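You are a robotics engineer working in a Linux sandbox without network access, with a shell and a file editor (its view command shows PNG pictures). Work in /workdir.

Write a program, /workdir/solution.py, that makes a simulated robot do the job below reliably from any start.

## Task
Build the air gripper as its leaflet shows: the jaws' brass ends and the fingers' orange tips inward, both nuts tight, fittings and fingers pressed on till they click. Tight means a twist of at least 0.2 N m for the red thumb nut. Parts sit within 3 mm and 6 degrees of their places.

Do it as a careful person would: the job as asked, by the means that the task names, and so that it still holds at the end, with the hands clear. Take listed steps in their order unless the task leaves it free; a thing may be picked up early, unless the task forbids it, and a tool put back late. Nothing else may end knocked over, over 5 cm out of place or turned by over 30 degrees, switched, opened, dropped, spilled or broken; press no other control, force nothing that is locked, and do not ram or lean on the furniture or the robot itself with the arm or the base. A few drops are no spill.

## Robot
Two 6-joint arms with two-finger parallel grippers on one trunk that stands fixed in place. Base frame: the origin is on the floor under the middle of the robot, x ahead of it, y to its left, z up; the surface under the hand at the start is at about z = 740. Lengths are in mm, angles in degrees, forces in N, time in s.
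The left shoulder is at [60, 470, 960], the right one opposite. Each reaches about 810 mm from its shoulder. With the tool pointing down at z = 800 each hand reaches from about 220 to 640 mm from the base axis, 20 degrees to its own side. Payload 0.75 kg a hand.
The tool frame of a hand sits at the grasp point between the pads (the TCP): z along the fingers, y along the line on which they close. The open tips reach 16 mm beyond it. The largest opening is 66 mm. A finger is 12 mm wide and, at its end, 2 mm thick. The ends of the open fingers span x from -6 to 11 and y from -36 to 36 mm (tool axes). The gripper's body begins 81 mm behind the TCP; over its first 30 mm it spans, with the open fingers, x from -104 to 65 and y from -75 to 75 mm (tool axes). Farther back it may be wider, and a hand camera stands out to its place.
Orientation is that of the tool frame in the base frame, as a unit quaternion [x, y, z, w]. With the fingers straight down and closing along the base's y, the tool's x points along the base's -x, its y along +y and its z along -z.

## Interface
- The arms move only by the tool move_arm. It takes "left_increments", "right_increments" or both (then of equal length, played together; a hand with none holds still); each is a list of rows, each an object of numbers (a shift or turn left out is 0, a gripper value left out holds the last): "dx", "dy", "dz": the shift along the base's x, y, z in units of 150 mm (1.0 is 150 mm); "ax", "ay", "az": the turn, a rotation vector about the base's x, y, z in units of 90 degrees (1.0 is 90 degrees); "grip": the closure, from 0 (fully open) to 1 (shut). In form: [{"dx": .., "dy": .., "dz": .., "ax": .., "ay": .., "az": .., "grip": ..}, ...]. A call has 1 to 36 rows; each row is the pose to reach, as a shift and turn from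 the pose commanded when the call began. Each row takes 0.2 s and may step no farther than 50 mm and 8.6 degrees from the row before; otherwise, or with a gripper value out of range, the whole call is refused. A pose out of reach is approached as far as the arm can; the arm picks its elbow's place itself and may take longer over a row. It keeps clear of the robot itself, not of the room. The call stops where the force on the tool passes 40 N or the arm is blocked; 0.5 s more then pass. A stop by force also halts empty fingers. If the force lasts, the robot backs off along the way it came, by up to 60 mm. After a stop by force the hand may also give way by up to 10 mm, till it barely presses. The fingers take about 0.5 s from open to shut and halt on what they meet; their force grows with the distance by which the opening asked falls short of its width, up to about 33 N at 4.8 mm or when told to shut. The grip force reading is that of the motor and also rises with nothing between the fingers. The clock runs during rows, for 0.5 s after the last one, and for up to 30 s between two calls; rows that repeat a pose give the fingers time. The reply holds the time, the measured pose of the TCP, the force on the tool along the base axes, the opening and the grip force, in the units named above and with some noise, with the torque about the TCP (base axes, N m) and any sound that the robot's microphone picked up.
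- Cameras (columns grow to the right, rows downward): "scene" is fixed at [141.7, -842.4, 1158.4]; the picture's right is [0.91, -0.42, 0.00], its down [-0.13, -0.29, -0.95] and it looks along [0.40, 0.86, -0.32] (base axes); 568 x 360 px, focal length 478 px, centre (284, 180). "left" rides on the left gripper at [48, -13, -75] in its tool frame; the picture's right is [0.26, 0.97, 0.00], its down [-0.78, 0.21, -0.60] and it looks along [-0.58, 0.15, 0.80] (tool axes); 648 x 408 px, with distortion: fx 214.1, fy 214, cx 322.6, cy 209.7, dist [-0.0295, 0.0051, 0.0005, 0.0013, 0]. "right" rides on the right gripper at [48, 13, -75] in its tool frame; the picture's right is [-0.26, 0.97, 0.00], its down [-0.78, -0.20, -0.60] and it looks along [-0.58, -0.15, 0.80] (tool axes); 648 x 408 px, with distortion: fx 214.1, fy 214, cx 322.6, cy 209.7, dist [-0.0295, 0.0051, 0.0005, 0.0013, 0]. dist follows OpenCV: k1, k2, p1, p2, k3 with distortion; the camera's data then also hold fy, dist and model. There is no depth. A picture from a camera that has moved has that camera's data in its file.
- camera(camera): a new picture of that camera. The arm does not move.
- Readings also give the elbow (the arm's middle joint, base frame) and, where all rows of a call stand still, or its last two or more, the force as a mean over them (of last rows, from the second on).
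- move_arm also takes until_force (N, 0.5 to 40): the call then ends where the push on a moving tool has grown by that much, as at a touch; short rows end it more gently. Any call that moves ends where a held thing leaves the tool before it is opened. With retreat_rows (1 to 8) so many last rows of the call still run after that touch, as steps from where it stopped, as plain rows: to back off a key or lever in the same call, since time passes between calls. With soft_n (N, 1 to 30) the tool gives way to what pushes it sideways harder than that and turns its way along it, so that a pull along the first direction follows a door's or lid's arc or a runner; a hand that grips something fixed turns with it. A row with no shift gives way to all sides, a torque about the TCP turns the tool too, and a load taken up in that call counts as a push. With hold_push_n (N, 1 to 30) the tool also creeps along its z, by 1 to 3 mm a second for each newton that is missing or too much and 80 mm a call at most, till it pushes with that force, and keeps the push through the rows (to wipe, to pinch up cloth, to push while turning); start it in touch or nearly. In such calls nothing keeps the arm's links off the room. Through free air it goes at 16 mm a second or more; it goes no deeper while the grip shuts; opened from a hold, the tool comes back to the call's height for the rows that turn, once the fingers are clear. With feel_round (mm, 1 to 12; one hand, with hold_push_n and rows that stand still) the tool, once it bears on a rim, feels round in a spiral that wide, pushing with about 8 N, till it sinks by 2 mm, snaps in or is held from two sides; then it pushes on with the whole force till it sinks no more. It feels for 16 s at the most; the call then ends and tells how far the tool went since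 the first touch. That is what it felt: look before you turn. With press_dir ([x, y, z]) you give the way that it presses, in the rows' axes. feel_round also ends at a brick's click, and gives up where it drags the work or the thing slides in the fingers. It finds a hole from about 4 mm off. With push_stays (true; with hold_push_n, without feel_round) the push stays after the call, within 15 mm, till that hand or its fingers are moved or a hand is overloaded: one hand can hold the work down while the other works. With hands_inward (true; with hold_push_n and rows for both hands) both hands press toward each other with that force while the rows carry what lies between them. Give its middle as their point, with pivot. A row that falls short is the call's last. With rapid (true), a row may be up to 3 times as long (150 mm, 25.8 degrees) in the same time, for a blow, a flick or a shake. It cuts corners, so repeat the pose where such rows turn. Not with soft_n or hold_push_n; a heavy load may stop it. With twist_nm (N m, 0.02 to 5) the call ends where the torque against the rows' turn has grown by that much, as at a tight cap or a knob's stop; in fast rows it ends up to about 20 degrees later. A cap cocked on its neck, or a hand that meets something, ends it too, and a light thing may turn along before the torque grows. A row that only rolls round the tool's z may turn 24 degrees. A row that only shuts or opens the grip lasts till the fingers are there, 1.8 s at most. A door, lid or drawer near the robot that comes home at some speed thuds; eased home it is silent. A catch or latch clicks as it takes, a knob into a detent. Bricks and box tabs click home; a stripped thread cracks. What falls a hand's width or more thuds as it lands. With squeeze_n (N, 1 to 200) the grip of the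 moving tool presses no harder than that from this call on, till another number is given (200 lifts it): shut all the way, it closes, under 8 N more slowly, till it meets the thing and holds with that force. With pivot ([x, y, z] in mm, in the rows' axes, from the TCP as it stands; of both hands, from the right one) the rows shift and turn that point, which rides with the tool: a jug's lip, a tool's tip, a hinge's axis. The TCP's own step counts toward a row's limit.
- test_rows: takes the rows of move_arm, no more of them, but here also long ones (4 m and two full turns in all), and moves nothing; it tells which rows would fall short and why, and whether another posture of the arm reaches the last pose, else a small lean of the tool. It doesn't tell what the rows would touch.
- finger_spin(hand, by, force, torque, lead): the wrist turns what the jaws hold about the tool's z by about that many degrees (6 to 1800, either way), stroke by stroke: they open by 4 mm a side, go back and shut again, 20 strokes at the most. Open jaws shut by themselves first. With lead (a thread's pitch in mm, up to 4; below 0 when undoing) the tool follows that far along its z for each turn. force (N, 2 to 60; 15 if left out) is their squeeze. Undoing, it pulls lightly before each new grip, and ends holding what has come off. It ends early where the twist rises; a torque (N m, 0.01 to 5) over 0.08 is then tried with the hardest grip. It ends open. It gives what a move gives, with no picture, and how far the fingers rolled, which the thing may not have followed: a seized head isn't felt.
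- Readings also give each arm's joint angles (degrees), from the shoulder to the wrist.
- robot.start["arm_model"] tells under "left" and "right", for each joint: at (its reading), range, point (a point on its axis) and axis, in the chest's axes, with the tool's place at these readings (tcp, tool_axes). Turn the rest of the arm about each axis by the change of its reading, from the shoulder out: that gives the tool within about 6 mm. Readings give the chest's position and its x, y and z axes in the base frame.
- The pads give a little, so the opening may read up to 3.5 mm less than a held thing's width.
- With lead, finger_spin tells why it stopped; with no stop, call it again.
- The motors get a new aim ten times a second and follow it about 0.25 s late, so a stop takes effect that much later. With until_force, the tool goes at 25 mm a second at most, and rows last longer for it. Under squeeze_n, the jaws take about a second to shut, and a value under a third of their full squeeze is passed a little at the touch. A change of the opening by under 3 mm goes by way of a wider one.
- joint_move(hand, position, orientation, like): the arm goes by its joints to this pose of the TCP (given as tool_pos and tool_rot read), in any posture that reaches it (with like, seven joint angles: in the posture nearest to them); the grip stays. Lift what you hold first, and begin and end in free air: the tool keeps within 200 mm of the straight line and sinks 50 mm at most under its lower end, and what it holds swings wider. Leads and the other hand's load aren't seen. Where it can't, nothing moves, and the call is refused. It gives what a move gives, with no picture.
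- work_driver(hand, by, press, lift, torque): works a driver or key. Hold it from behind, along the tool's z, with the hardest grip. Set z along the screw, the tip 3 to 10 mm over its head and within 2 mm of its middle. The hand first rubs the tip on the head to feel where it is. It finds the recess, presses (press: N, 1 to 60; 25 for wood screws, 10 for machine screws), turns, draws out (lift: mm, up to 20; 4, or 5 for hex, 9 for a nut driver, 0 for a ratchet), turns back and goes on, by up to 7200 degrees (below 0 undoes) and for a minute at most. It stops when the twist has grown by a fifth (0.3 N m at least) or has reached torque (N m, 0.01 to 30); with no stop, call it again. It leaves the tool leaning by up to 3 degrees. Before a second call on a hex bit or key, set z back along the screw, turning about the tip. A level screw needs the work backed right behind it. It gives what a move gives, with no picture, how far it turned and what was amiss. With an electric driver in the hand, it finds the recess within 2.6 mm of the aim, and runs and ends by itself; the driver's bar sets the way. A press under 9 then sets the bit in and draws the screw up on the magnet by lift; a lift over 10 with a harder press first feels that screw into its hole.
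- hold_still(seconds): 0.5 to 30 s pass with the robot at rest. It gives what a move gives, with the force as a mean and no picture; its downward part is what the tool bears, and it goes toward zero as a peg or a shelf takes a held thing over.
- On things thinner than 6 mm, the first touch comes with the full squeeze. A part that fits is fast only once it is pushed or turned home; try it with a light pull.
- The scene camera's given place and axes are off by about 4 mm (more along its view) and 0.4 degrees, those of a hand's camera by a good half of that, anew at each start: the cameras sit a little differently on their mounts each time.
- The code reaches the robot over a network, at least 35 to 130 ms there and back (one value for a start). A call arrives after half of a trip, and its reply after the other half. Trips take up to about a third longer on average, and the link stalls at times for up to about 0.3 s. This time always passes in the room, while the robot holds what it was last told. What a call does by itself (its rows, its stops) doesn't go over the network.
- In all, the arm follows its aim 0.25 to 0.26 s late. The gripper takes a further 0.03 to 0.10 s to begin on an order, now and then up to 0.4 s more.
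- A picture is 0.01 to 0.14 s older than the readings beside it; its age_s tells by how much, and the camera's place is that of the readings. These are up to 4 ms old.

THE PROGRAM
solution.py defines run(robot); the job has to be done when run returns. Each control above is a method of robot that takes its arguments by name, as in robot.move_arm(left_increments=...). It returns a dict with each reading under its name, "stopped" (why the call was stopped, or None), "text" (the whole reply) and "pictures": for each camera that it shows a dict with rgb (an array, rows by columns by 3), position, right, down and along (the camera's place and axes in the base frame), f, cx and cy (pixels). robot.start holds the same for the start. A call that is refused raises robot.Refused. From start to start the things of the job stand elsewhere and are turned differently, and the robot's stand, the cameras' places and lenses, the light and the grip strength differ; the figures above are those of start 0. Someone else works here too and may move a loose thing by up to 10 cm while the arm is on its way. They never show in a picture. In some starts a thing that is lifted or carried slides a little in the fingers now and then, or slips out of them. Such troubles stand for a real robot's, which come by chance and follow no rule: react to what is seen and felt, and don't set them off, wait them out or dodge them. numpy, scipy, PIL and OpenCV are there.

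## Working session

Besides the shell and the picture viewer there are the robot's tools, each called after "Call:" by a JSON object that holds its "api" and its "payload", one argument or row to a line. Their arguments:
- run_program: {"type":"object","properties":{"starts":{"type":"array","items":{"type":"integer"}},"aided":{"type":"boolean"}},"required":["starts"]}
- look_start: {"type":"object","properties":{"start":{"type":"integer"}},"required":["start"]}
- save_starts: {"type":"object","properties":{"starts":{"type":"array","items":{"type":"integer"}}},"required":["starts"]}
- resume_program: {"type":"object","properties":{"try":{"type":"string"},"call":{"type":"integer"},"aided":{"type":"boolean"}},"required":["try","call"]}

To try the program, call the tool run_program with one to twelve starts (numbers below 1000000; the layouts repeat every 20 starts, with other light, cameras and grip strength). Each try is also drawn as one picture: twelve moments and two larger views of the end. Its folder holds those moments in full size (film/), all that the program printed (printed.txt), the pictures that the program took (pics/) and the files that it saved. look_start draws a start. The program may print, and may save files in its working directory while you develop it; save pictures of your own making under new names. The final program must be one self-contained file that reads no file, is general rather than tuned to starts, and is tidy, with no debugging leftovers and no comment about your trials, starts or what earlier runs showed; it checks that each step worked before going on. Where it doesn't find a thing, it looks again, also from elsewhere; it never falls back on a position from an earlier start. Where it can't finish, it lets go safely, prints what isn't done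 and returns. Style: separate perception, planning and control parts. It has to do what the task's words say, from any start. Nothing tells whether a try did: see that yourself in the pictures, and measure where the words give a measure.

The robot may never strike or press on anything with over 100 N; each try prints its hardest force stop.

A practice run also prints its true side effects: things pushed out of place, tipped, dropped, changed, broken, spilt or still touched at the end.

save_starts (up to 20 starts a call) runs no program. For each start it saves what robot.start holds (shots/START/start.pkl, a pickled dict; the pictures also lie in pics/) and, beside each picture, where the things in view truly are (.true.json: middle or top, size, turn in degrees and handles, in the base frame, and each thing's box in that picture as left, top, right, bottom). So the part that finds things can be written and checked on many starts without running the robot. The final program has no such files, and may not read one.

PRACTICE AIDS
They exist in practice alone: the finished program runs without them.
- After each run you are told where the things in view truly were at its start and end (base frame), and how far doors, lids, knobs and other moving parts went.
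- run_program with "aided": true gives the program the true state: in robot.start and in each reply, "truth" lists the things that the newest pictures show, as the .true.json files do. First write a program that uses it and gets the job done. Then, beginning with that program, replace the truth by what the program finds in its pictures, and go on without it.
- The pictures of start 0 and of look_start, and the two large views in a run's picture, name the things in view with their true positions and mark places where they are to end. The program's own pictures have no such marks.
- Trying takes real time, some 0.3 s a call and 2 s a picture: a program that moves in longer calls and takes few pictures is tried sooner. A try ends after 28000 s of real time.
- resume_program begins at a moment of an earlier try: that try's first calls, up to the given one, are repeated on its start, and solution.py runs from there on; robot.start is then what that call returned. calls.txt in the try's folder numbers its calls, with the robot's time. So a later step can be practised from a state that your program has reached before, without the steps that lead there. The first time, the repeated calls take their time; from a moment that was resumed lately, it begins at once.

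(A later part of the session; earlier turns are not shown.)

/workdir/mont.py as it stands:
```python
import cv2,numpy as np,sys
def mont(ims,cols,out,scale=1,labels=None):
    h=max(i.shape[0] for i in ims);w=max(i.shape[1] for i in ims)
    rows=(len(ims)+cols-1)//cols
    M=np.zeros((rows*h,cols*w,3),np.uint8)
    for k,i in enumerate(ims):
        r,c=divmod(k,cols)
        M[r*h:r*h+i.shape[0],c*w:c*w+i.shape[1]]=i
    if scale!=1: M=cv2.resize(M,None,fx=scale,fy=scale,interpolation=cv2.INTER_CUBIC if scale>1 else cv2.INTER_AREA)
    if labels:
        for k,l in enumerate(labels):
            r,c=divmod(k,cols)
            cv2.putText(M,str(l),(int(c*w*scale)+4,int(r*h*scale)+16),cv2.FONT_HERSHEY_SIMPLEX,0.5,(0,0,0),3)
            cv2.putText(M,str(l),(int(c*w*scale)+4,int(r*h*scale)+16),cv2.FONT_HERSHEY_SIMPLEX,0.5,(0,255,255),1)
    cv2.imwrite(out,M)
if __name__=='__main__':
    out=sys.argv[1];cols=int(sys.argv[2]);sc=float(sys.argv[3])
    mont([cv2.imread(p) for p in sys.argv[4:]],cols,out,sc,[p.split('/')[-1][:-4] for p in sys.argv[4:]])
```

View /workdir/v/a.png

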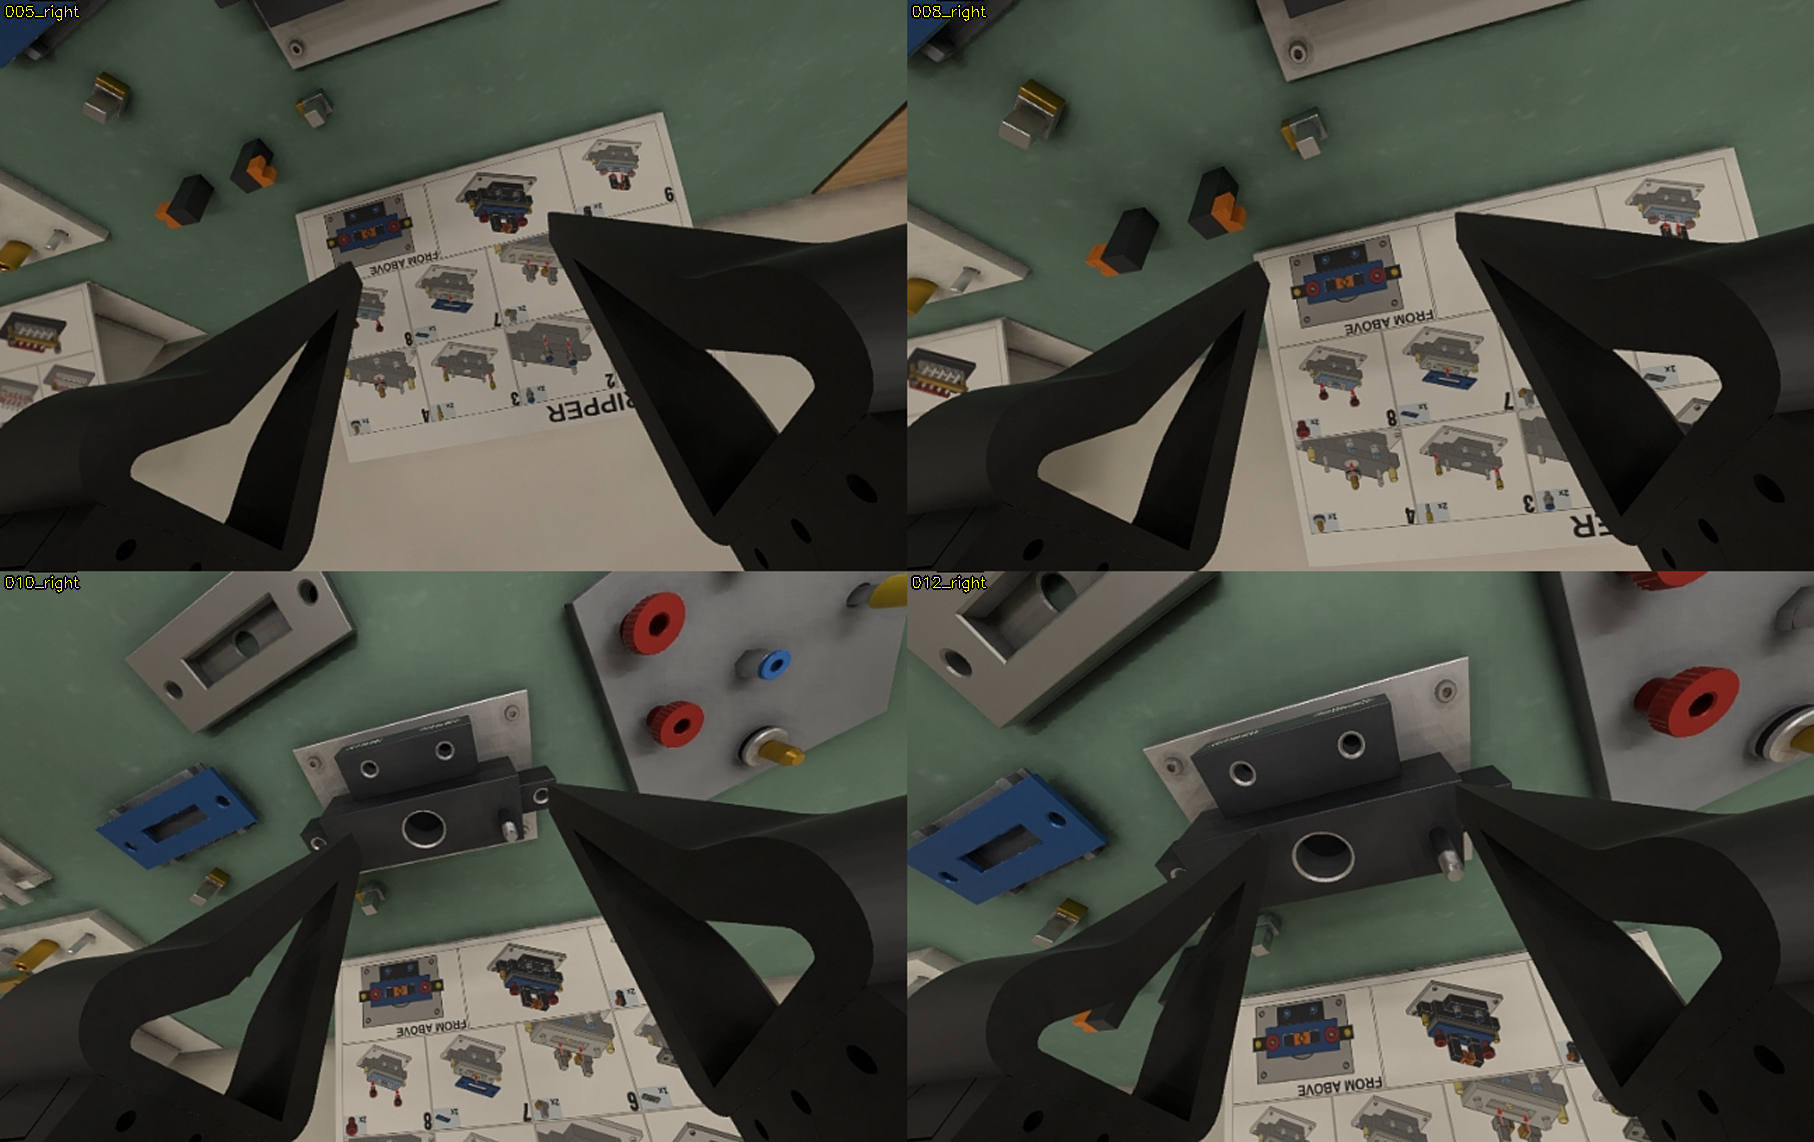

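```bash
cd /workdir; python3 -c "
import cv2,numpy as np
from mont import *
a=cv2.imread('runs/002_start0/pics/008_right.png')[120:408,230:520][::-1,::-1]
b=cv2.imread('runs/002_start0/pics/012_right.png')[250:408,220:510][::-1,::-1]
mont([a,b],2,'v/a.png',3.2)
"; python3 -c "
import pickle
L=pickle.load(open('/workdir/runs/002_start0/log.pkl','rb'))
print(L[-2][1]['truth'])
"
```

```text
[{'name': 'gripper piston', 'centre': [534.0, 123.0, 773.0], 'size': [26.0, 26.0, 35.0], 'yaw': 113.0, 'tilt': 0, 'foot_top_z': [756.0, 791.0]}, {'name': 'jaw guide', 'centre': [401.0, -202.0, 748.0], 'size': [132.0, 48.0, 16.0], 'yaw': -78.0, 'tilt': 0, 'foot_top_z': [740.0, 756.0]}, {'name': 'blue cover plate', 'centre': [494.0, -328.0, 754.0], 'size': [132.0, 48.0, 5.0], 'yaw': -81.0, 'tilt': 0, 'foot_top_z': [752.0, 757.0]}, {'name': 'sliding jaw', 'centre': [615.0, -205.0, 755.0], 'size': [26.0, 16.0, 31.0], 'yaw': 96.0, 'tilt': 0, 'foot_top_z': [740.0, 771.0]}, {'name': 'yellow sensor', 'centre': [402.0, 127.0, 766.0], 'size': [13.0, 13.0, 44.0], 'yaw': 113.0, 'tilt': 0, 'foot_top_z': [744.0, 788.0]}, {'name': 'sliding jaw', 'centre': [562.0, -351.0, 755.0], 'size': [26.0, 16.0, 31.0], 'yaw': -63.0, 'tilt': 0, 'foot_top_z': [740.0, 771.0]}, {'name': 'yellow sensor', 'centre': [458.0, 150.0, 766.0], 'size': [13.0, 13.0, 44.0], 'yaw': 113.0, 'tilt': 0, 'foot_top_z': [744.0, 788.0]}, {'name': 'gripper finger', 'centre': [637.0, -275.0, 766.0], 'size': [30.0, 19.0, 52.0], 'yaw': -85.0, 'tilt': 0, 'foot_top_z': [740.0, 792.0]}, {'name': 'air fitting', 'centre': [424.0, 76.0, 761.0], 'size': [14.0, 14.0, 32.0], 'yaw': 113.0, 'tilt': 0, 'foot_top_z': [745.0, 777.0]}, {'name': 'red thumb nut', 'centre': [445.0, 26.0, 769.0], 'size': [26.0, 26.0, 27.0], 'yaw': 113.0, 'tilt': 0, 'foot_top_z':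 [756.0, 783.0]}, {'name': 'gripper finger', 'centre': [650.0, -369.0, 766.0], 'size': [30.0, 19.0, 52.0], 'yaw': 85.0, 'tilt': 0, 'foot_top_z': [740.0, 792.0]}, {'name': 'air fitting', 'centre': [479.0, 100.0, 761.0], 'size': [14.0, 14.0, 32.0], 'yaw': 113.0, 'tilt': 0, 'foot_top_z': [745.0, 777.0]}, {'name': 'red thumb nut', 'centre': [500.0, 49.0, 769.0], 'size': [26.0, 26.0, 27.0], 'yaw': 113.0, 'tilt': 0, 'foot_top_z': [756.0, 783.0]}, {'name': 'kit board', 'centre': [479.0, 100.0, 752.0], 'size': [160.0, 180.0, 24.0], 'yaw': -67.0, 'tilt': 0, 'foot_top_z': [740.0, 764.0]}, {'name': 'plate rest', 'centre': [494.0, -328.0, 746.0], 'size': [100.0, 60.0, 12.0], 'yaw': -81.0, 'tilt': 0, 'foot_top_z': [740.0, 752.0]}, {'name': 'gripper leaflet', 'centre': [812.0, -86.0, 873.0], 'size': [420.0, 193.0, 265.0], 'yaw': -90.0, 'tilt': 0, 'foot_top_z': [740.0, 1005.0]}]
```

View /workdir/v/a.png

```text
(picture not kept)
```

View /workdir/runs/002_start0/film.png

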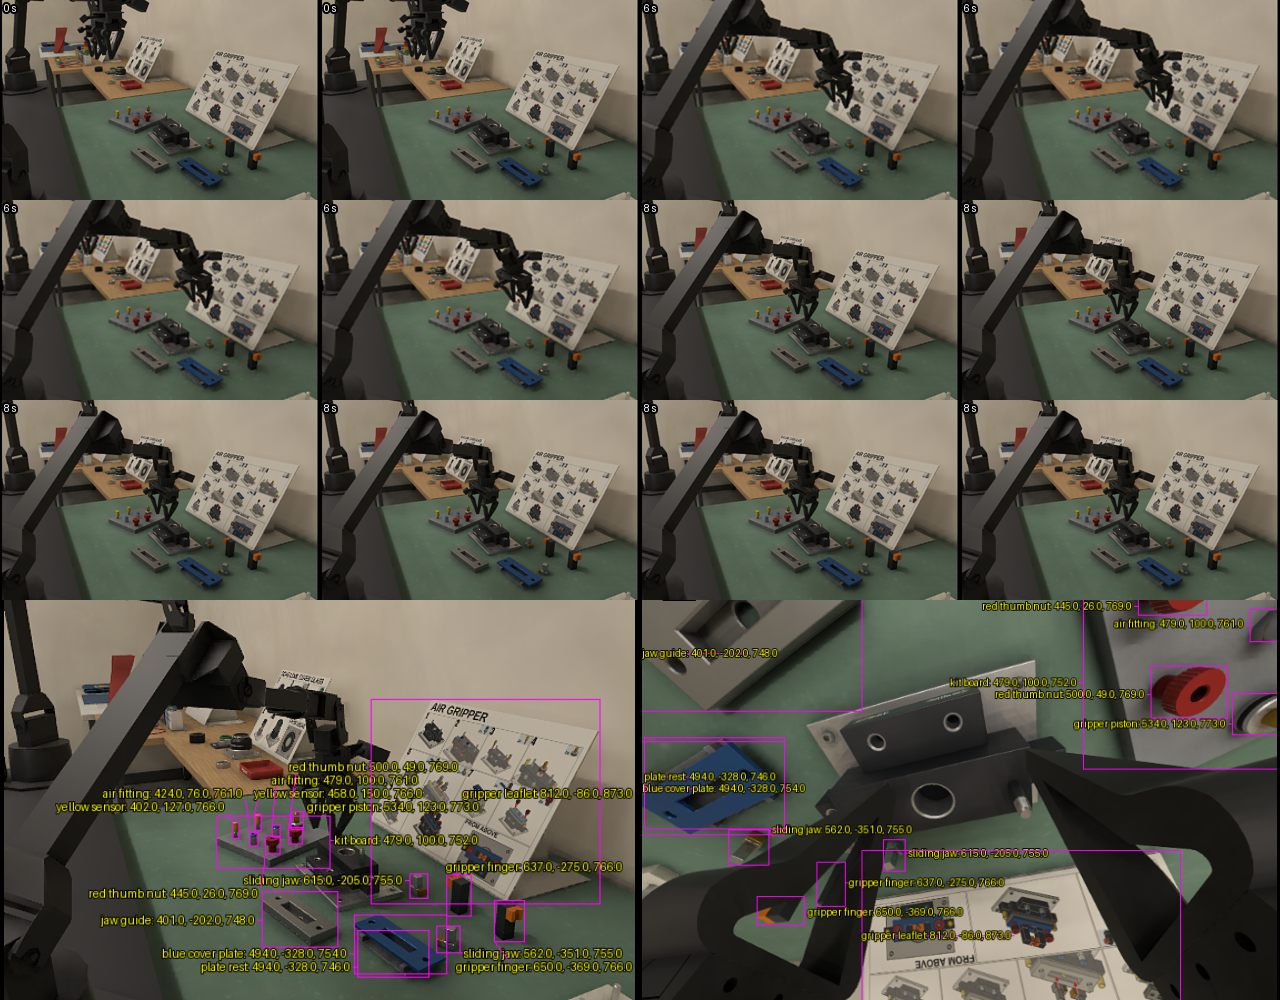

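```bash
cd /workdir
python3 - <<'EOF'
import pickle,json
import numpy as np
for s in range(20):
    d=pickle.load(open(f'shots/{s}/start.pkl','rb'))
    L=d['pictures']['left'];R=d['pictures']['right']
    print(s,d['left_tool_pos'],d['right_tool_pos'],d['chest position'],d['arm_model']['left']['point'][1],d['arm_model']['right']['point'][1],L['f'],L['cx'],R['f'],R['cy'],d['pictures']['scene']['f'],d['left_grip_width'])
EOF
```

```text
0 [332.5, 117.4, 1020.5] [314.1, -162.0, 1066.0] [-0.0, 0.1, 960.1] [60.0, 470.0, 0.0] [60.0, -470.0, 0.0] 214.1 322.6 214.1 209.7 477.8 65.9
1 [356.2, 218.7, 1034.7] [340.2, -91.0, 1021.2] [0.0, 0.1, 960.0] [60.0, 470.0, 0.0] [60.0, -470.0, 0.0] 214.1 322.6 214.1 209.7 483.8 65.8
2 [337.9, 100.1, 1037.7] [333.4, -113.7, 1028.6] [0.1, -0.0, 959.9] [60.0, 470.0, 0.0] [60.0, -470.0, 0.0] 214.1 322.6 214.1 209.7 494.5 66.0
3 [367.8, 197.1, 1018.0] [327.0, -132.1, 1016.3] [0.0, -0.1, 960.1] [60.0, 470.0, 0.0] [60.0, -470.0, 0.0] 214.1 322.6 214.1 209.7 494.5 65.9
4 [282.5, 59.8, 1058.9] [300.5, -742.7, 1066.5] [0.1, -0.0, 960.0] [60.0, 470.0, 0.0] [60.0, -470.0, 0.0] 214.1 322.6 214.1 209.7 472.7 66.0
5 [325.3, 138.1, 1054.6] [316.0, -158.0, 1069.2] [0.2, 0.0, 960.0] [60.0, 470.0, 0.0] [60.0, -470.0, 0.0] 214.1 322.6 214.1 209.7 457.9 66.2
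6 [314.0, 162.2, 1100.4] [330.1, -713.3, 1060.7] [0.1, 0.0, 960.0] [60.0, 470.0, 0.0] [60.0, -470.0, 0.0] 214.1 322.6 214.1 209.7 494.5 66.2
7 [366.2, 200.2, 1025.9] [319.5, -149.4, 1051.7] [0.1, 0.0, 960.0] [60.0, 470.0, 0.0] [60.0, -470.0, 0.0] 214.1 322.6 214.1 209.7 494.5 65.7
8 [323.2, 141.1, 1020.3] [373.2, -186.9, 1016.7] [-0.0, -0.1, 960.0] [60.0, 470.0, 0.0] [60.0, -470.0, 0.0] 214.1 322.6 214.1 209.7 470.4 66.0
9 [311.4, 167.8, 1079.2] [323.5, -141.3, 1061.9] [-0.0, -0.1, 959.7] [60.0, 470.0, 0.0] [60.0, -470.0, 0.0] 214.1 322.6 214.1 209.7 494.5 66.1
10 [330.2, 125.5, 1053.2] [358.4, -213.7, 1011.7] [0.1, 0.0, 960.2] [60.0, 470.0, 0.0] [60.0, -470.0, 0.0] 214.1 322.6 214.1 209.7 487.0 66.1
11 [262.6, 122.1, 1092.2] [328.9, -126.6, 987.2] [-0.1, 0.0, 959.9] [60.0, 470.0, 0.0] [60.0, -470.0, 0.0] 214.1 322.6 214.1 209.7 494.5 66.3
12 [339.5, 95.4, 1018.8] [309.2, -170.7, 1064.2] [0.1, -0.2, 960.0] [60.0, 470.0, 0.0] [60.0, -470.0, 0.0] 214.1 322.6 214.1 209.7 444.7 66.2
13 [319.9, 149.4, 1058.4] [306.3, -176.9, 1086.7] [0.0, -0.1, 960.1] [60.0, 470.0, 0.0] [60.0, -470.0, 0.0] 214.1 322.6 214.1 209.7 494.5 65.8
14 [327.5, 130.7, 987.3] [329.0, -126.2, 987.4] [-0.1, 0.1, 960.1] [60.0, 470.0, 0.0] [60.0, -470.0, 0.0] 214.1 322.6 214.1 209.7 480.6 66.1
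15 [315.0, 160.1, 1071.0] [316.5, -156.1, 1026.9] [0.2, -0.0, 960.0] [60.0, 470.0, 0.0] [60.0, -470.0, 0.0] 214.1 322.6 214.1 209.7 494.5 65.9
16 [324.5, 138.4, 1012.1] [336.5, -103.2, 987.0] [0.1, -0.0, 959.9] [60.0, 470.0, 0.0] [60.0, -470.0, 0.0] 214.1 322.6 214.1 209.7 494.5 66.0
17 [303.5, 180.9, 1070.1] [327.8, -128.4, 1021.4] [0.1, -0.1, 960.2] [60.0, 470.0, 0.0] [60.0, -470.0, 0.0] 214.1 322.6 214.1 209.7 494.5 66.1
18 [334.5, 111.5, 986.7] [305.3, -178.3, 1066.8] [0.1, -0.2, 960.0] [60.0, 470.0, 0.0] [60.0, -470.0, 0.0] 214.1 322.6 214.1 209.7 494.5 66.0
19 [316.2, 157.8, 1037.8] [379.4, -172.8, 987.3] [0.0, 0.2, 959.8] [60.0, 470.0, 0.0] [60.0, -470.0, 0.0] 214.1 322.6 214.1 209.7 473.3 65.7
```

```bash
cd /workdir; cat > ex_base.py <<'EOF'
import numpy as np, pickle, time
from scipy.spatial.transform import Rotation as Rot

def pose(r,h):
    return np.array(r[h+'_tool_pos'],float), Rot.from_quat(r[h+'_tool_rot'])
DOWN=Rot.from_quat([0,1,0,0])
def ori(yaw,lean=0,leandir=None):
    if leandir is None: leandir=yaw
    a=np.radians(leandir)
    return Rot.from_rotvec(np.array([np.sin(a),-np.cos(a),0])*lean,degrees=True)*Rot.from_euler('z',yaw,degrees=True)*DOWN
class A:
    def __init__(s,robot):
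        s.robot=robot; s.r=robot.start; s.log=[]; s.quiet=False
    def rel(s,h,d,rv=(0,0,0),grip=None,step=40,hold=0,**kw):
        d=np.array(d,float);rv=np.array(rv,float)
        n=max(1,int(np.ceil(max(np.linalg.norm(d)/step,np.linalg.norm(rv)/8.0))))
        rows=[]
        for i in list(range(1,n+1))+[n]*hold:
            f=i/n
            row=dict(dx=d[0]*f/150,dy=d[1]*f/150,dz=d[2]*f/150,ax=rv[0]*f/90,ay=rv[1]*f/90,az=rv[2]*f/90)
            if grip is not None: row['grip']=grip
            rows.append(row)
        t=time.time()
        r=s.robot.move_arm(**{h+'_increments':rows},**kw)
        s.r=r; s.log.append(('move',h,d,rv,r))
        if not s.quiet: print('move',h,d.round(1),rv.round(1),'->',r[h+'_tool_pos'],(pose(r,h)[1]*DOWN.inv()).as_rotvec(degrees=True).round(2),r[h+'_ft_force'],r['stopped'],round(time.time()-t,2))
        return r
    def goto(s,h,p,R,**kw):
        p0,R0=pose(s.r,h)
        return s.rel(h,np.array(p)-p0,(R*R0.inv()).as_rotvec(degrees=True),**kw)
    def cam(s,c,tag=''):
        r=s.robot.camera(camera=c); s.log.append(('cam',c,tag,r['pictures'][c],s.r)); return r
    def save(s): pickle.dump(s.log,open('log.pkl','wb'))
EOF
cat ex_base.py > solution.py; cat >> solution.py <<'EOF'
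def run(robot):
    a=A(robot); a.quiet=True
    t0=time.time()
    a.goto('left',[250,330,1020],DOWN)
    h='right'
    def view(p,yaw,lean=0,ld=None,tag='',**kw):
        r=a.goto(h,p,ori(yaw,lean,ld),hold=1,**kw); a.cam(h,tag)
        if r['stopped']: print(p,r['stopped'])
    view([470,-120,900],0,tag='body')
    view([500,-125,860],0,tag='body',grip=1)
    view([520,-125,850],0,15,tag='body',grip=0.8)
    view([480,-125,850],0,30,tag='body',grip=0.6)
    view([520,-160,860],45,0,tag='body',grip=0.3)
    view([525,-170,850],90,10,tag='body',grip=0)
    view([525,-170,870],135,0,tag='body')
    view([520,-110,870],-45,0,tag='body')
    view([500,-110,870],-90,0,tag='body')
    view([400,-200,860],-45,0,tag='guide')
    view([401,-202,800],12,0,tag='guide')
    view([380,-202,790],12,25,tag='guide')
    view([401,-215,800],102,0,tag='guide')
    view([494,-340,810],99,0,tag='plate')
    view([494,-328,800],9,0,tag='plate')
    view([470,-328,800],9,25,tag='plate')
    view([545,-360,840],27,0,tag='jaw')
    view([562,-351,795],27,0,tag='jaw')
    view([562,-351,800],117,0,tag='jaw')
    view([562,-351,840],117,0,tag='jaw')
    view([640,-369,830],-5,10,tag='finger')
    view([640,-369,810],-5,20,tag='finger')
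    view([637,-285,830],60,10,20,tag='finger')
    view([400,-300,950],0,0)
    view([300,-400,1000],0,0)
    h='left'
    view([440,100,900],0,0,tag='kit')
    view([440,100,830],-23,0,tag='kit')
    view([402,127,805],-23,0,tag='kit')
    view([424,76,800],-60,10,tag='kit')
    view([420,70,810],-60,35,tag='kit')
    view([445,26,810],-45,15,tag='kit')
    view([534,123,815],-40,10,tag='kit')
    view([510,130,815],-40,35,tag='kit')
    h='right'
    a.goto('left',[400,200,950],DOWN)
    a.goto('left',[250,330,1020],DOWN)
    view([490,-125,860],0,5,tag='step')
    a.quiet=False
    for ax in range(3):
        for s in [1,1,1,1,1,-1,-1,-1,-1,-1,-1,3,-3]:
            d=np.zeros(3);d[ax]=s
            a.rel(h,d,hold=1); a.cam(h,'step')
    a.save(); print(time.time()-t0)
EOF
```

```text
(no output)
```

Call:
{"api": "run_program", "payload": {
  "starts": [0]
}}

```text
start 0: the program ran to its end; ended at 116 s after 149 calls; force stops 0; side effects: none; picture: runs/003_start0/film.png
truly, at the start (base frame, mm): gripper piston middle [534.0, 123.0, 773.0], turned 113.0 degrees; jaw guide middle [401.0, -202.0, 748.0], turned -78.0 degrees; blue cover plate middle [494.0, -328.0, 754.0], turned -81.0 degrees; sliding jaw middle [615.0, -205.0, 755.0], turned 96.0 degrees; yellow sensor middle [402.0, 127.0, 766.0], turned 113.0 degrees; sliding jaw middle [562.0, -351.0, 755.0], turned -63.0 degrees; yellow sensor middle [458.0, 150.0, 766.0], turned 113.0 degrees; gripper finger middle [637.0, -275.0, 766.0], turned -85.0 degrees; air fitting middle [424.0, 76.0, 761.0], turned 113.0 degrees; red thumb nut middle [445.0, 26.0, 769.0], turned 113.0 degrees; gripper finger middle [650.0, -369.0, 766.0], turned 85.0 degrees; air fitting middle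 [479.0, 100.0, 761.0], turned 113.0 degrees; red thumb nut middle [500.0, 49.0, 769.0], turned 113.0 degrees; kit board middle [479.0, 100.0, 752.0], turned -67.0 degrees; plate rest middle [494.0, -328.0, 746.0], turned -81.0 degrees
truly, at the end (base frame, mm): gripper piston middle [534.0, 123.0, 773.0], turned 113.0 degrees; jaw guide middle [401.0, -202.0, 748.0], turned -78.0 degrees; blue cover plate middle [494.0, -328.0, 754.0], turned -81.0 degrees; sliding jaw middle [615.0, -205.0, 755.0], turned 96.0 degrees; yellow sensor middle [402.0, 127.0, 766.0], turned 113.0 degrees; sliding jaw middle [562.0, -351.0, 755.0], turned -63.0 degrees; yellow sensor middle [458.0, 150.0, 766.0], turned 113.0 degrees; gripper finger middle [637.0, -275.0, 766.0], turned -85.0 degrees; air fitting middle [424.0, 76.0, 761.0], turned 113.0 degrees; red thumb nut middle [445.0, 26.0, 769.0], turned 113.0 degrees; gripper finger middle [650.0, -369.0, 766.0], turned 85.0 degrees; air fitting middle [479.0, 100.0, 761.0], turned 113.0 degrees; red thumb nut middle [500.0, 49.0, 769.0], turned 113.0 degrees; plate rest middle [494.0, -328.0, 746.0], turned -81.0 degrees; kit board middle [479.0, 100.0, 752.0], turned -67.0 degrees; gripper leaflet middle [812.0, -86.0, 873.0], turned -90.0 degrees

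move right [0. 1. 0.] [0. 0. 0.] -> [487.7, -124.3, 853.1] [-0.46 -4.7   0.  ] [-8.2, -7.5, -1.3] None 1.14
move right [0. 1. 0.] [0. 0. 0.] -> [487.5, -123.5, 854.0] [-0.46 -4.7   0.  ] [-9.5, -7.6, -0.7] None 1.05
move right [ 0. -1.  0.] [0. 0. 0.] -> [487.7, -123.3, 854.2] [-0.34 -4.7   0.  ] [-5.9, -5.4, 0.4] None 1.11
move right [ 0. -1.  0.] [0. 0. 0.] -> [487.7, -123.3, 854.2] [-0.46 -4.7   0.  ] [2.8, 2.3, 1.7] None 1.26
move right [ 0. -1.  0.] [0. 0. 0.] -> [487.6, -123.3, 854.1] [-0.46 -4.7   0.  ] [2.9, 2.2, 1.5] None 1.1
move right [ 0. -1.  0.] [0. 0. 0.] -> [487.4, -123.6, 853.5] [-0.46 -4.7   0.11] [6.7, 6.3, 0.9] None 1.32
move right [ 0. -1.  0.] [0. 0. 0.] -> [486.5, -124.7, 851.3] [-0.46 -4.59  0.11] [8.1, 6.9, 0.2] None 0.86
move right [ 0. -1.  0.] [0. 0. 0.] -> [486.6, -125.5, 850.9] [-0.46 -4.47  0.11] [7.5, 6.4, -0.2] None 1.15
move right [0. 3. 0.] [0. 0. 0.] -> [486.2, -126.0, 850.3] [-0.57 -4.36  0.11] [-1.0, -0.6, -0.4] None 0.92
move right [ 0. -3.  0.] [0. 0. 0.] -> [486.2, -126.1, 850.4] [-0.57 -4.36  0.11] [7.3, 6.5, 0.0] None 1.13
move right [0. 0. 1.] [0. 0. 0.] -> [486.4, -126.3, 850.4] [-0.57 -4.36  0.11] [3.8, 3.3, -2.4] None 1.36
move right [0. 0. 1.] [0. 0. 0.] -> [486.4, -126.5, 850.4] [-0.57 -4.36  0.11] [7.0, 5.5, -1.5] None 1.23
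move right [0. 0. 1.] [0. 0. 0.] -> [486.3, -126.5, 850.6] [-0.57 -4.36  0.11] [6.3, 5.4, -2.5] None 1.28
move right [0. 0. 1.] [0. 0. 0.] -> [486.0, -126.8, 850.7] [-0.69 -4.36  0.11] [5.7, 5.3, -3.0] None 1.28
move right [0. 0. 1.] [0. 0. 0.] -> [485.5, -127.3, 850.7] [-0.92 -4.24  0.11] [2.5, 1.6, -3.1] None 0.92
move right [ 0.  0. -1.] [0. 0. 0.] -> [485.6, -127.3, 850.9] [-0.8  -4.24  0.11] [4.6, 4.3, -2.4] None 1.14
move right [ 0.  0. -1.] [0. 0. 0.] -> [485.7, -127.3, 851.1] [-0.8  -4.24  0.11] [0.5, -1.0, -2.0] None 1.13
move right [ 0.  0. -1.] [0. 0. 0.] -> [486.0, -127.4, 851.4] [-0.8  -4.24  0.11] [2.7, 1.2, -1.5] None 1.12
move right [ 0.  0. -1.] [0. 0. 0.] -> [486.6, -126.7, 851.5] [-0.57 -4.47  0.11] [7.3, 5.9, 0.1] None 1.47
move right [ 0.  0. -1.] [0. 0. 0.] -> [486.8, -126.6, 851.3] [-0.46 -4.59  0.11] [8.3, 7.5, 0.3] None 0.95
move right [ 0.  0. -1.] [0. 0. 0.] -> [486.8, -126.7, 851.3] [-0.57 -4.59  0.11] [6.5, 5.6, 0.2] None 1.44
move right [0. 0. 3.] [0. 0. 0.] -> [486.8, -126.8, 851.3] [-0.57 -4.59  0.11] [4.4, 3.6, -2.1] None 1.32
move right [ 0.  0. -3.] [0. 0. 0.] -> [486.8, -126.8, 851.3] [-0.57 -4.59  0.11] [-0.5, -0.3, 0.5] None 0.88
244.65166401863098
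```

```bash
cd /workdir; head -20 runs/003_start0/printed.txt; python3 -c "
import pickle
from mont import *
L=pickle.load(open('runs/003_start0/log.pkl','rb'))
C=[l for l in L if l[0]=='cam']
mont([c[3]['rgb'][:,:,::-1] for c in C[:9]],3,'v/a.png',1,list(range(9)))
mont([c[3]['rgb'][:,:,::-1] for c in C[9:18]],3,'v/b.png',1,list(range(9,18)))
mont([c[3]['rgb'][:,:,::-1] for c in C[18:23]+C[25:32]],3,'v/c.png',1,list(range(18,23))+list(range(25,32)))
"
```

```text
move right [1. 0. 0.] [0. 0. 0.] -> [487.7, -127.0, 856.4] [-0.23 -4.81  0.11] [-11.3, -9.3, 0.5] None 0.89
move right [1. 0. 0.] [0. 0. 0.] -> [488.9, -126.2, 857.0] [-0.23 -4.93  0.11] [-7.8, -7.1, 1.0] None 1.34
move right [1. 0. 0.] [0. 0. 0.] -> [489.3, -125.9, 856.5] [-0.23 -4.93  0.11] [-10.5, -9.2, -1.0] None 0.73
move right [1. 0. 0.] [0. 0. 0.] -> [490.3, -125.7, 856.0] [-0.23 -4.93  0.11] [-10.8, -8.6, -0.3] None 0.99
move right [1. 0. 0.] [0. 0. 0.] -> [491.5, -125.7, 856.4] [-0.23 -4.93  0.11] [-10.7, -8.5, -0.7] None 0.88
move right [-1.  0.  0.] [0. 0. 0.] -> [491.6, -125.8, 856.4] [-0.23 -4.93  0.11] [-5.0, -3.9, 0.5] None 1.28
move right [-1.  0.  0.] [0. 0. 0.] -> [491.6, -125.8, 856.4] [-0.23 -4.93  0.11] [-1.3, -0.8, 1.8] None 0.95
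move right [-1.  0.  0.] [0. 0. 0.] -> [491.5, -125.9, 856.2] [-0.23 -4.93  0.11] [1.7, 1.3, 0.9] None 0.88
move right [-1.  0.  0.] [0. 0. 0.] -> [490.5, -126.7, 854.0] [-0.34 -4.7   0.11] [6.7, 4.9, 1.9] None 0.99
move right [-1.  0.  0.] [0. 0. 0.] -> [489.8, -127.1, 853.0] [-0.46 -4.59  0.11] [6.9, 5.8, 0.5] None 1.09
move right [-1.  0.  0.] [0. 0. 0.] -> [488.5, -128.0, 851.0] [-0.57 -4.47  0.  ] [9.0, 7.0, -0.6] None 1.41
move right [3. 0. 0.] [0. 0. 0.] -> [488.8, -127.4, 852.0] [-0.46 -4.47  0.  ] [-7.9, -7.5, -1.3] None 1.24
move right [-3.  0.  0.] [0. 0. 0.] -> [488.7, -127.5, 852.0] [-0.46 -4.47  0.  ] [7.8, 5.8, -0.1] None 1.28
move right [0. 1. 0.] [0. 0. 0.] -> [488.5, -127.3, 852.0] [-0.46 -4.47  0.  ] [2.4, 0.9, -0.8] None 1.17
move right [0. 1. 0.] [0. 0. 0.] -> [488.1, -126.3, 852.2] [-0.46 -4.59  0.  ] [-4.0, -3.3, -1.6] None 1.47
move right [0. 1. 0.] [0. 0. 0.] -> [487.6, -125.6, 852.3] [-0.46 -4.59  0.  ] [-4.1, -3.1, -0.4] None 1.36
move right [0. 1. 0.] [0. 0. 0.] -> [487.7, -124.3, 853.1] [-0.46 -4.7   0.  ] [-8.2, -7.5, -1.3] None 1.14
move right [0. 1. 0.] [0. 0. 0.] -> [487.5, -123.5, 854.0] [-0.46 -4.7   0.  ] [-9.5, -7.6, -0.7] None 1.05
move right [ 0. -1.  0.] [0. 0. 0.] -> [487.7, -123.3, 854.2] [-0.34 -4.7   0.  ] [-5.9, -5.4, 0.4] None 1.11
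move right [ 0. -1.  0.] [0. 0. 0.] -> [487.7, -123.3, 854.2] [-0.46 -4.7   0.  ] [2.8, 2.3, 1.7] None 1.26
```

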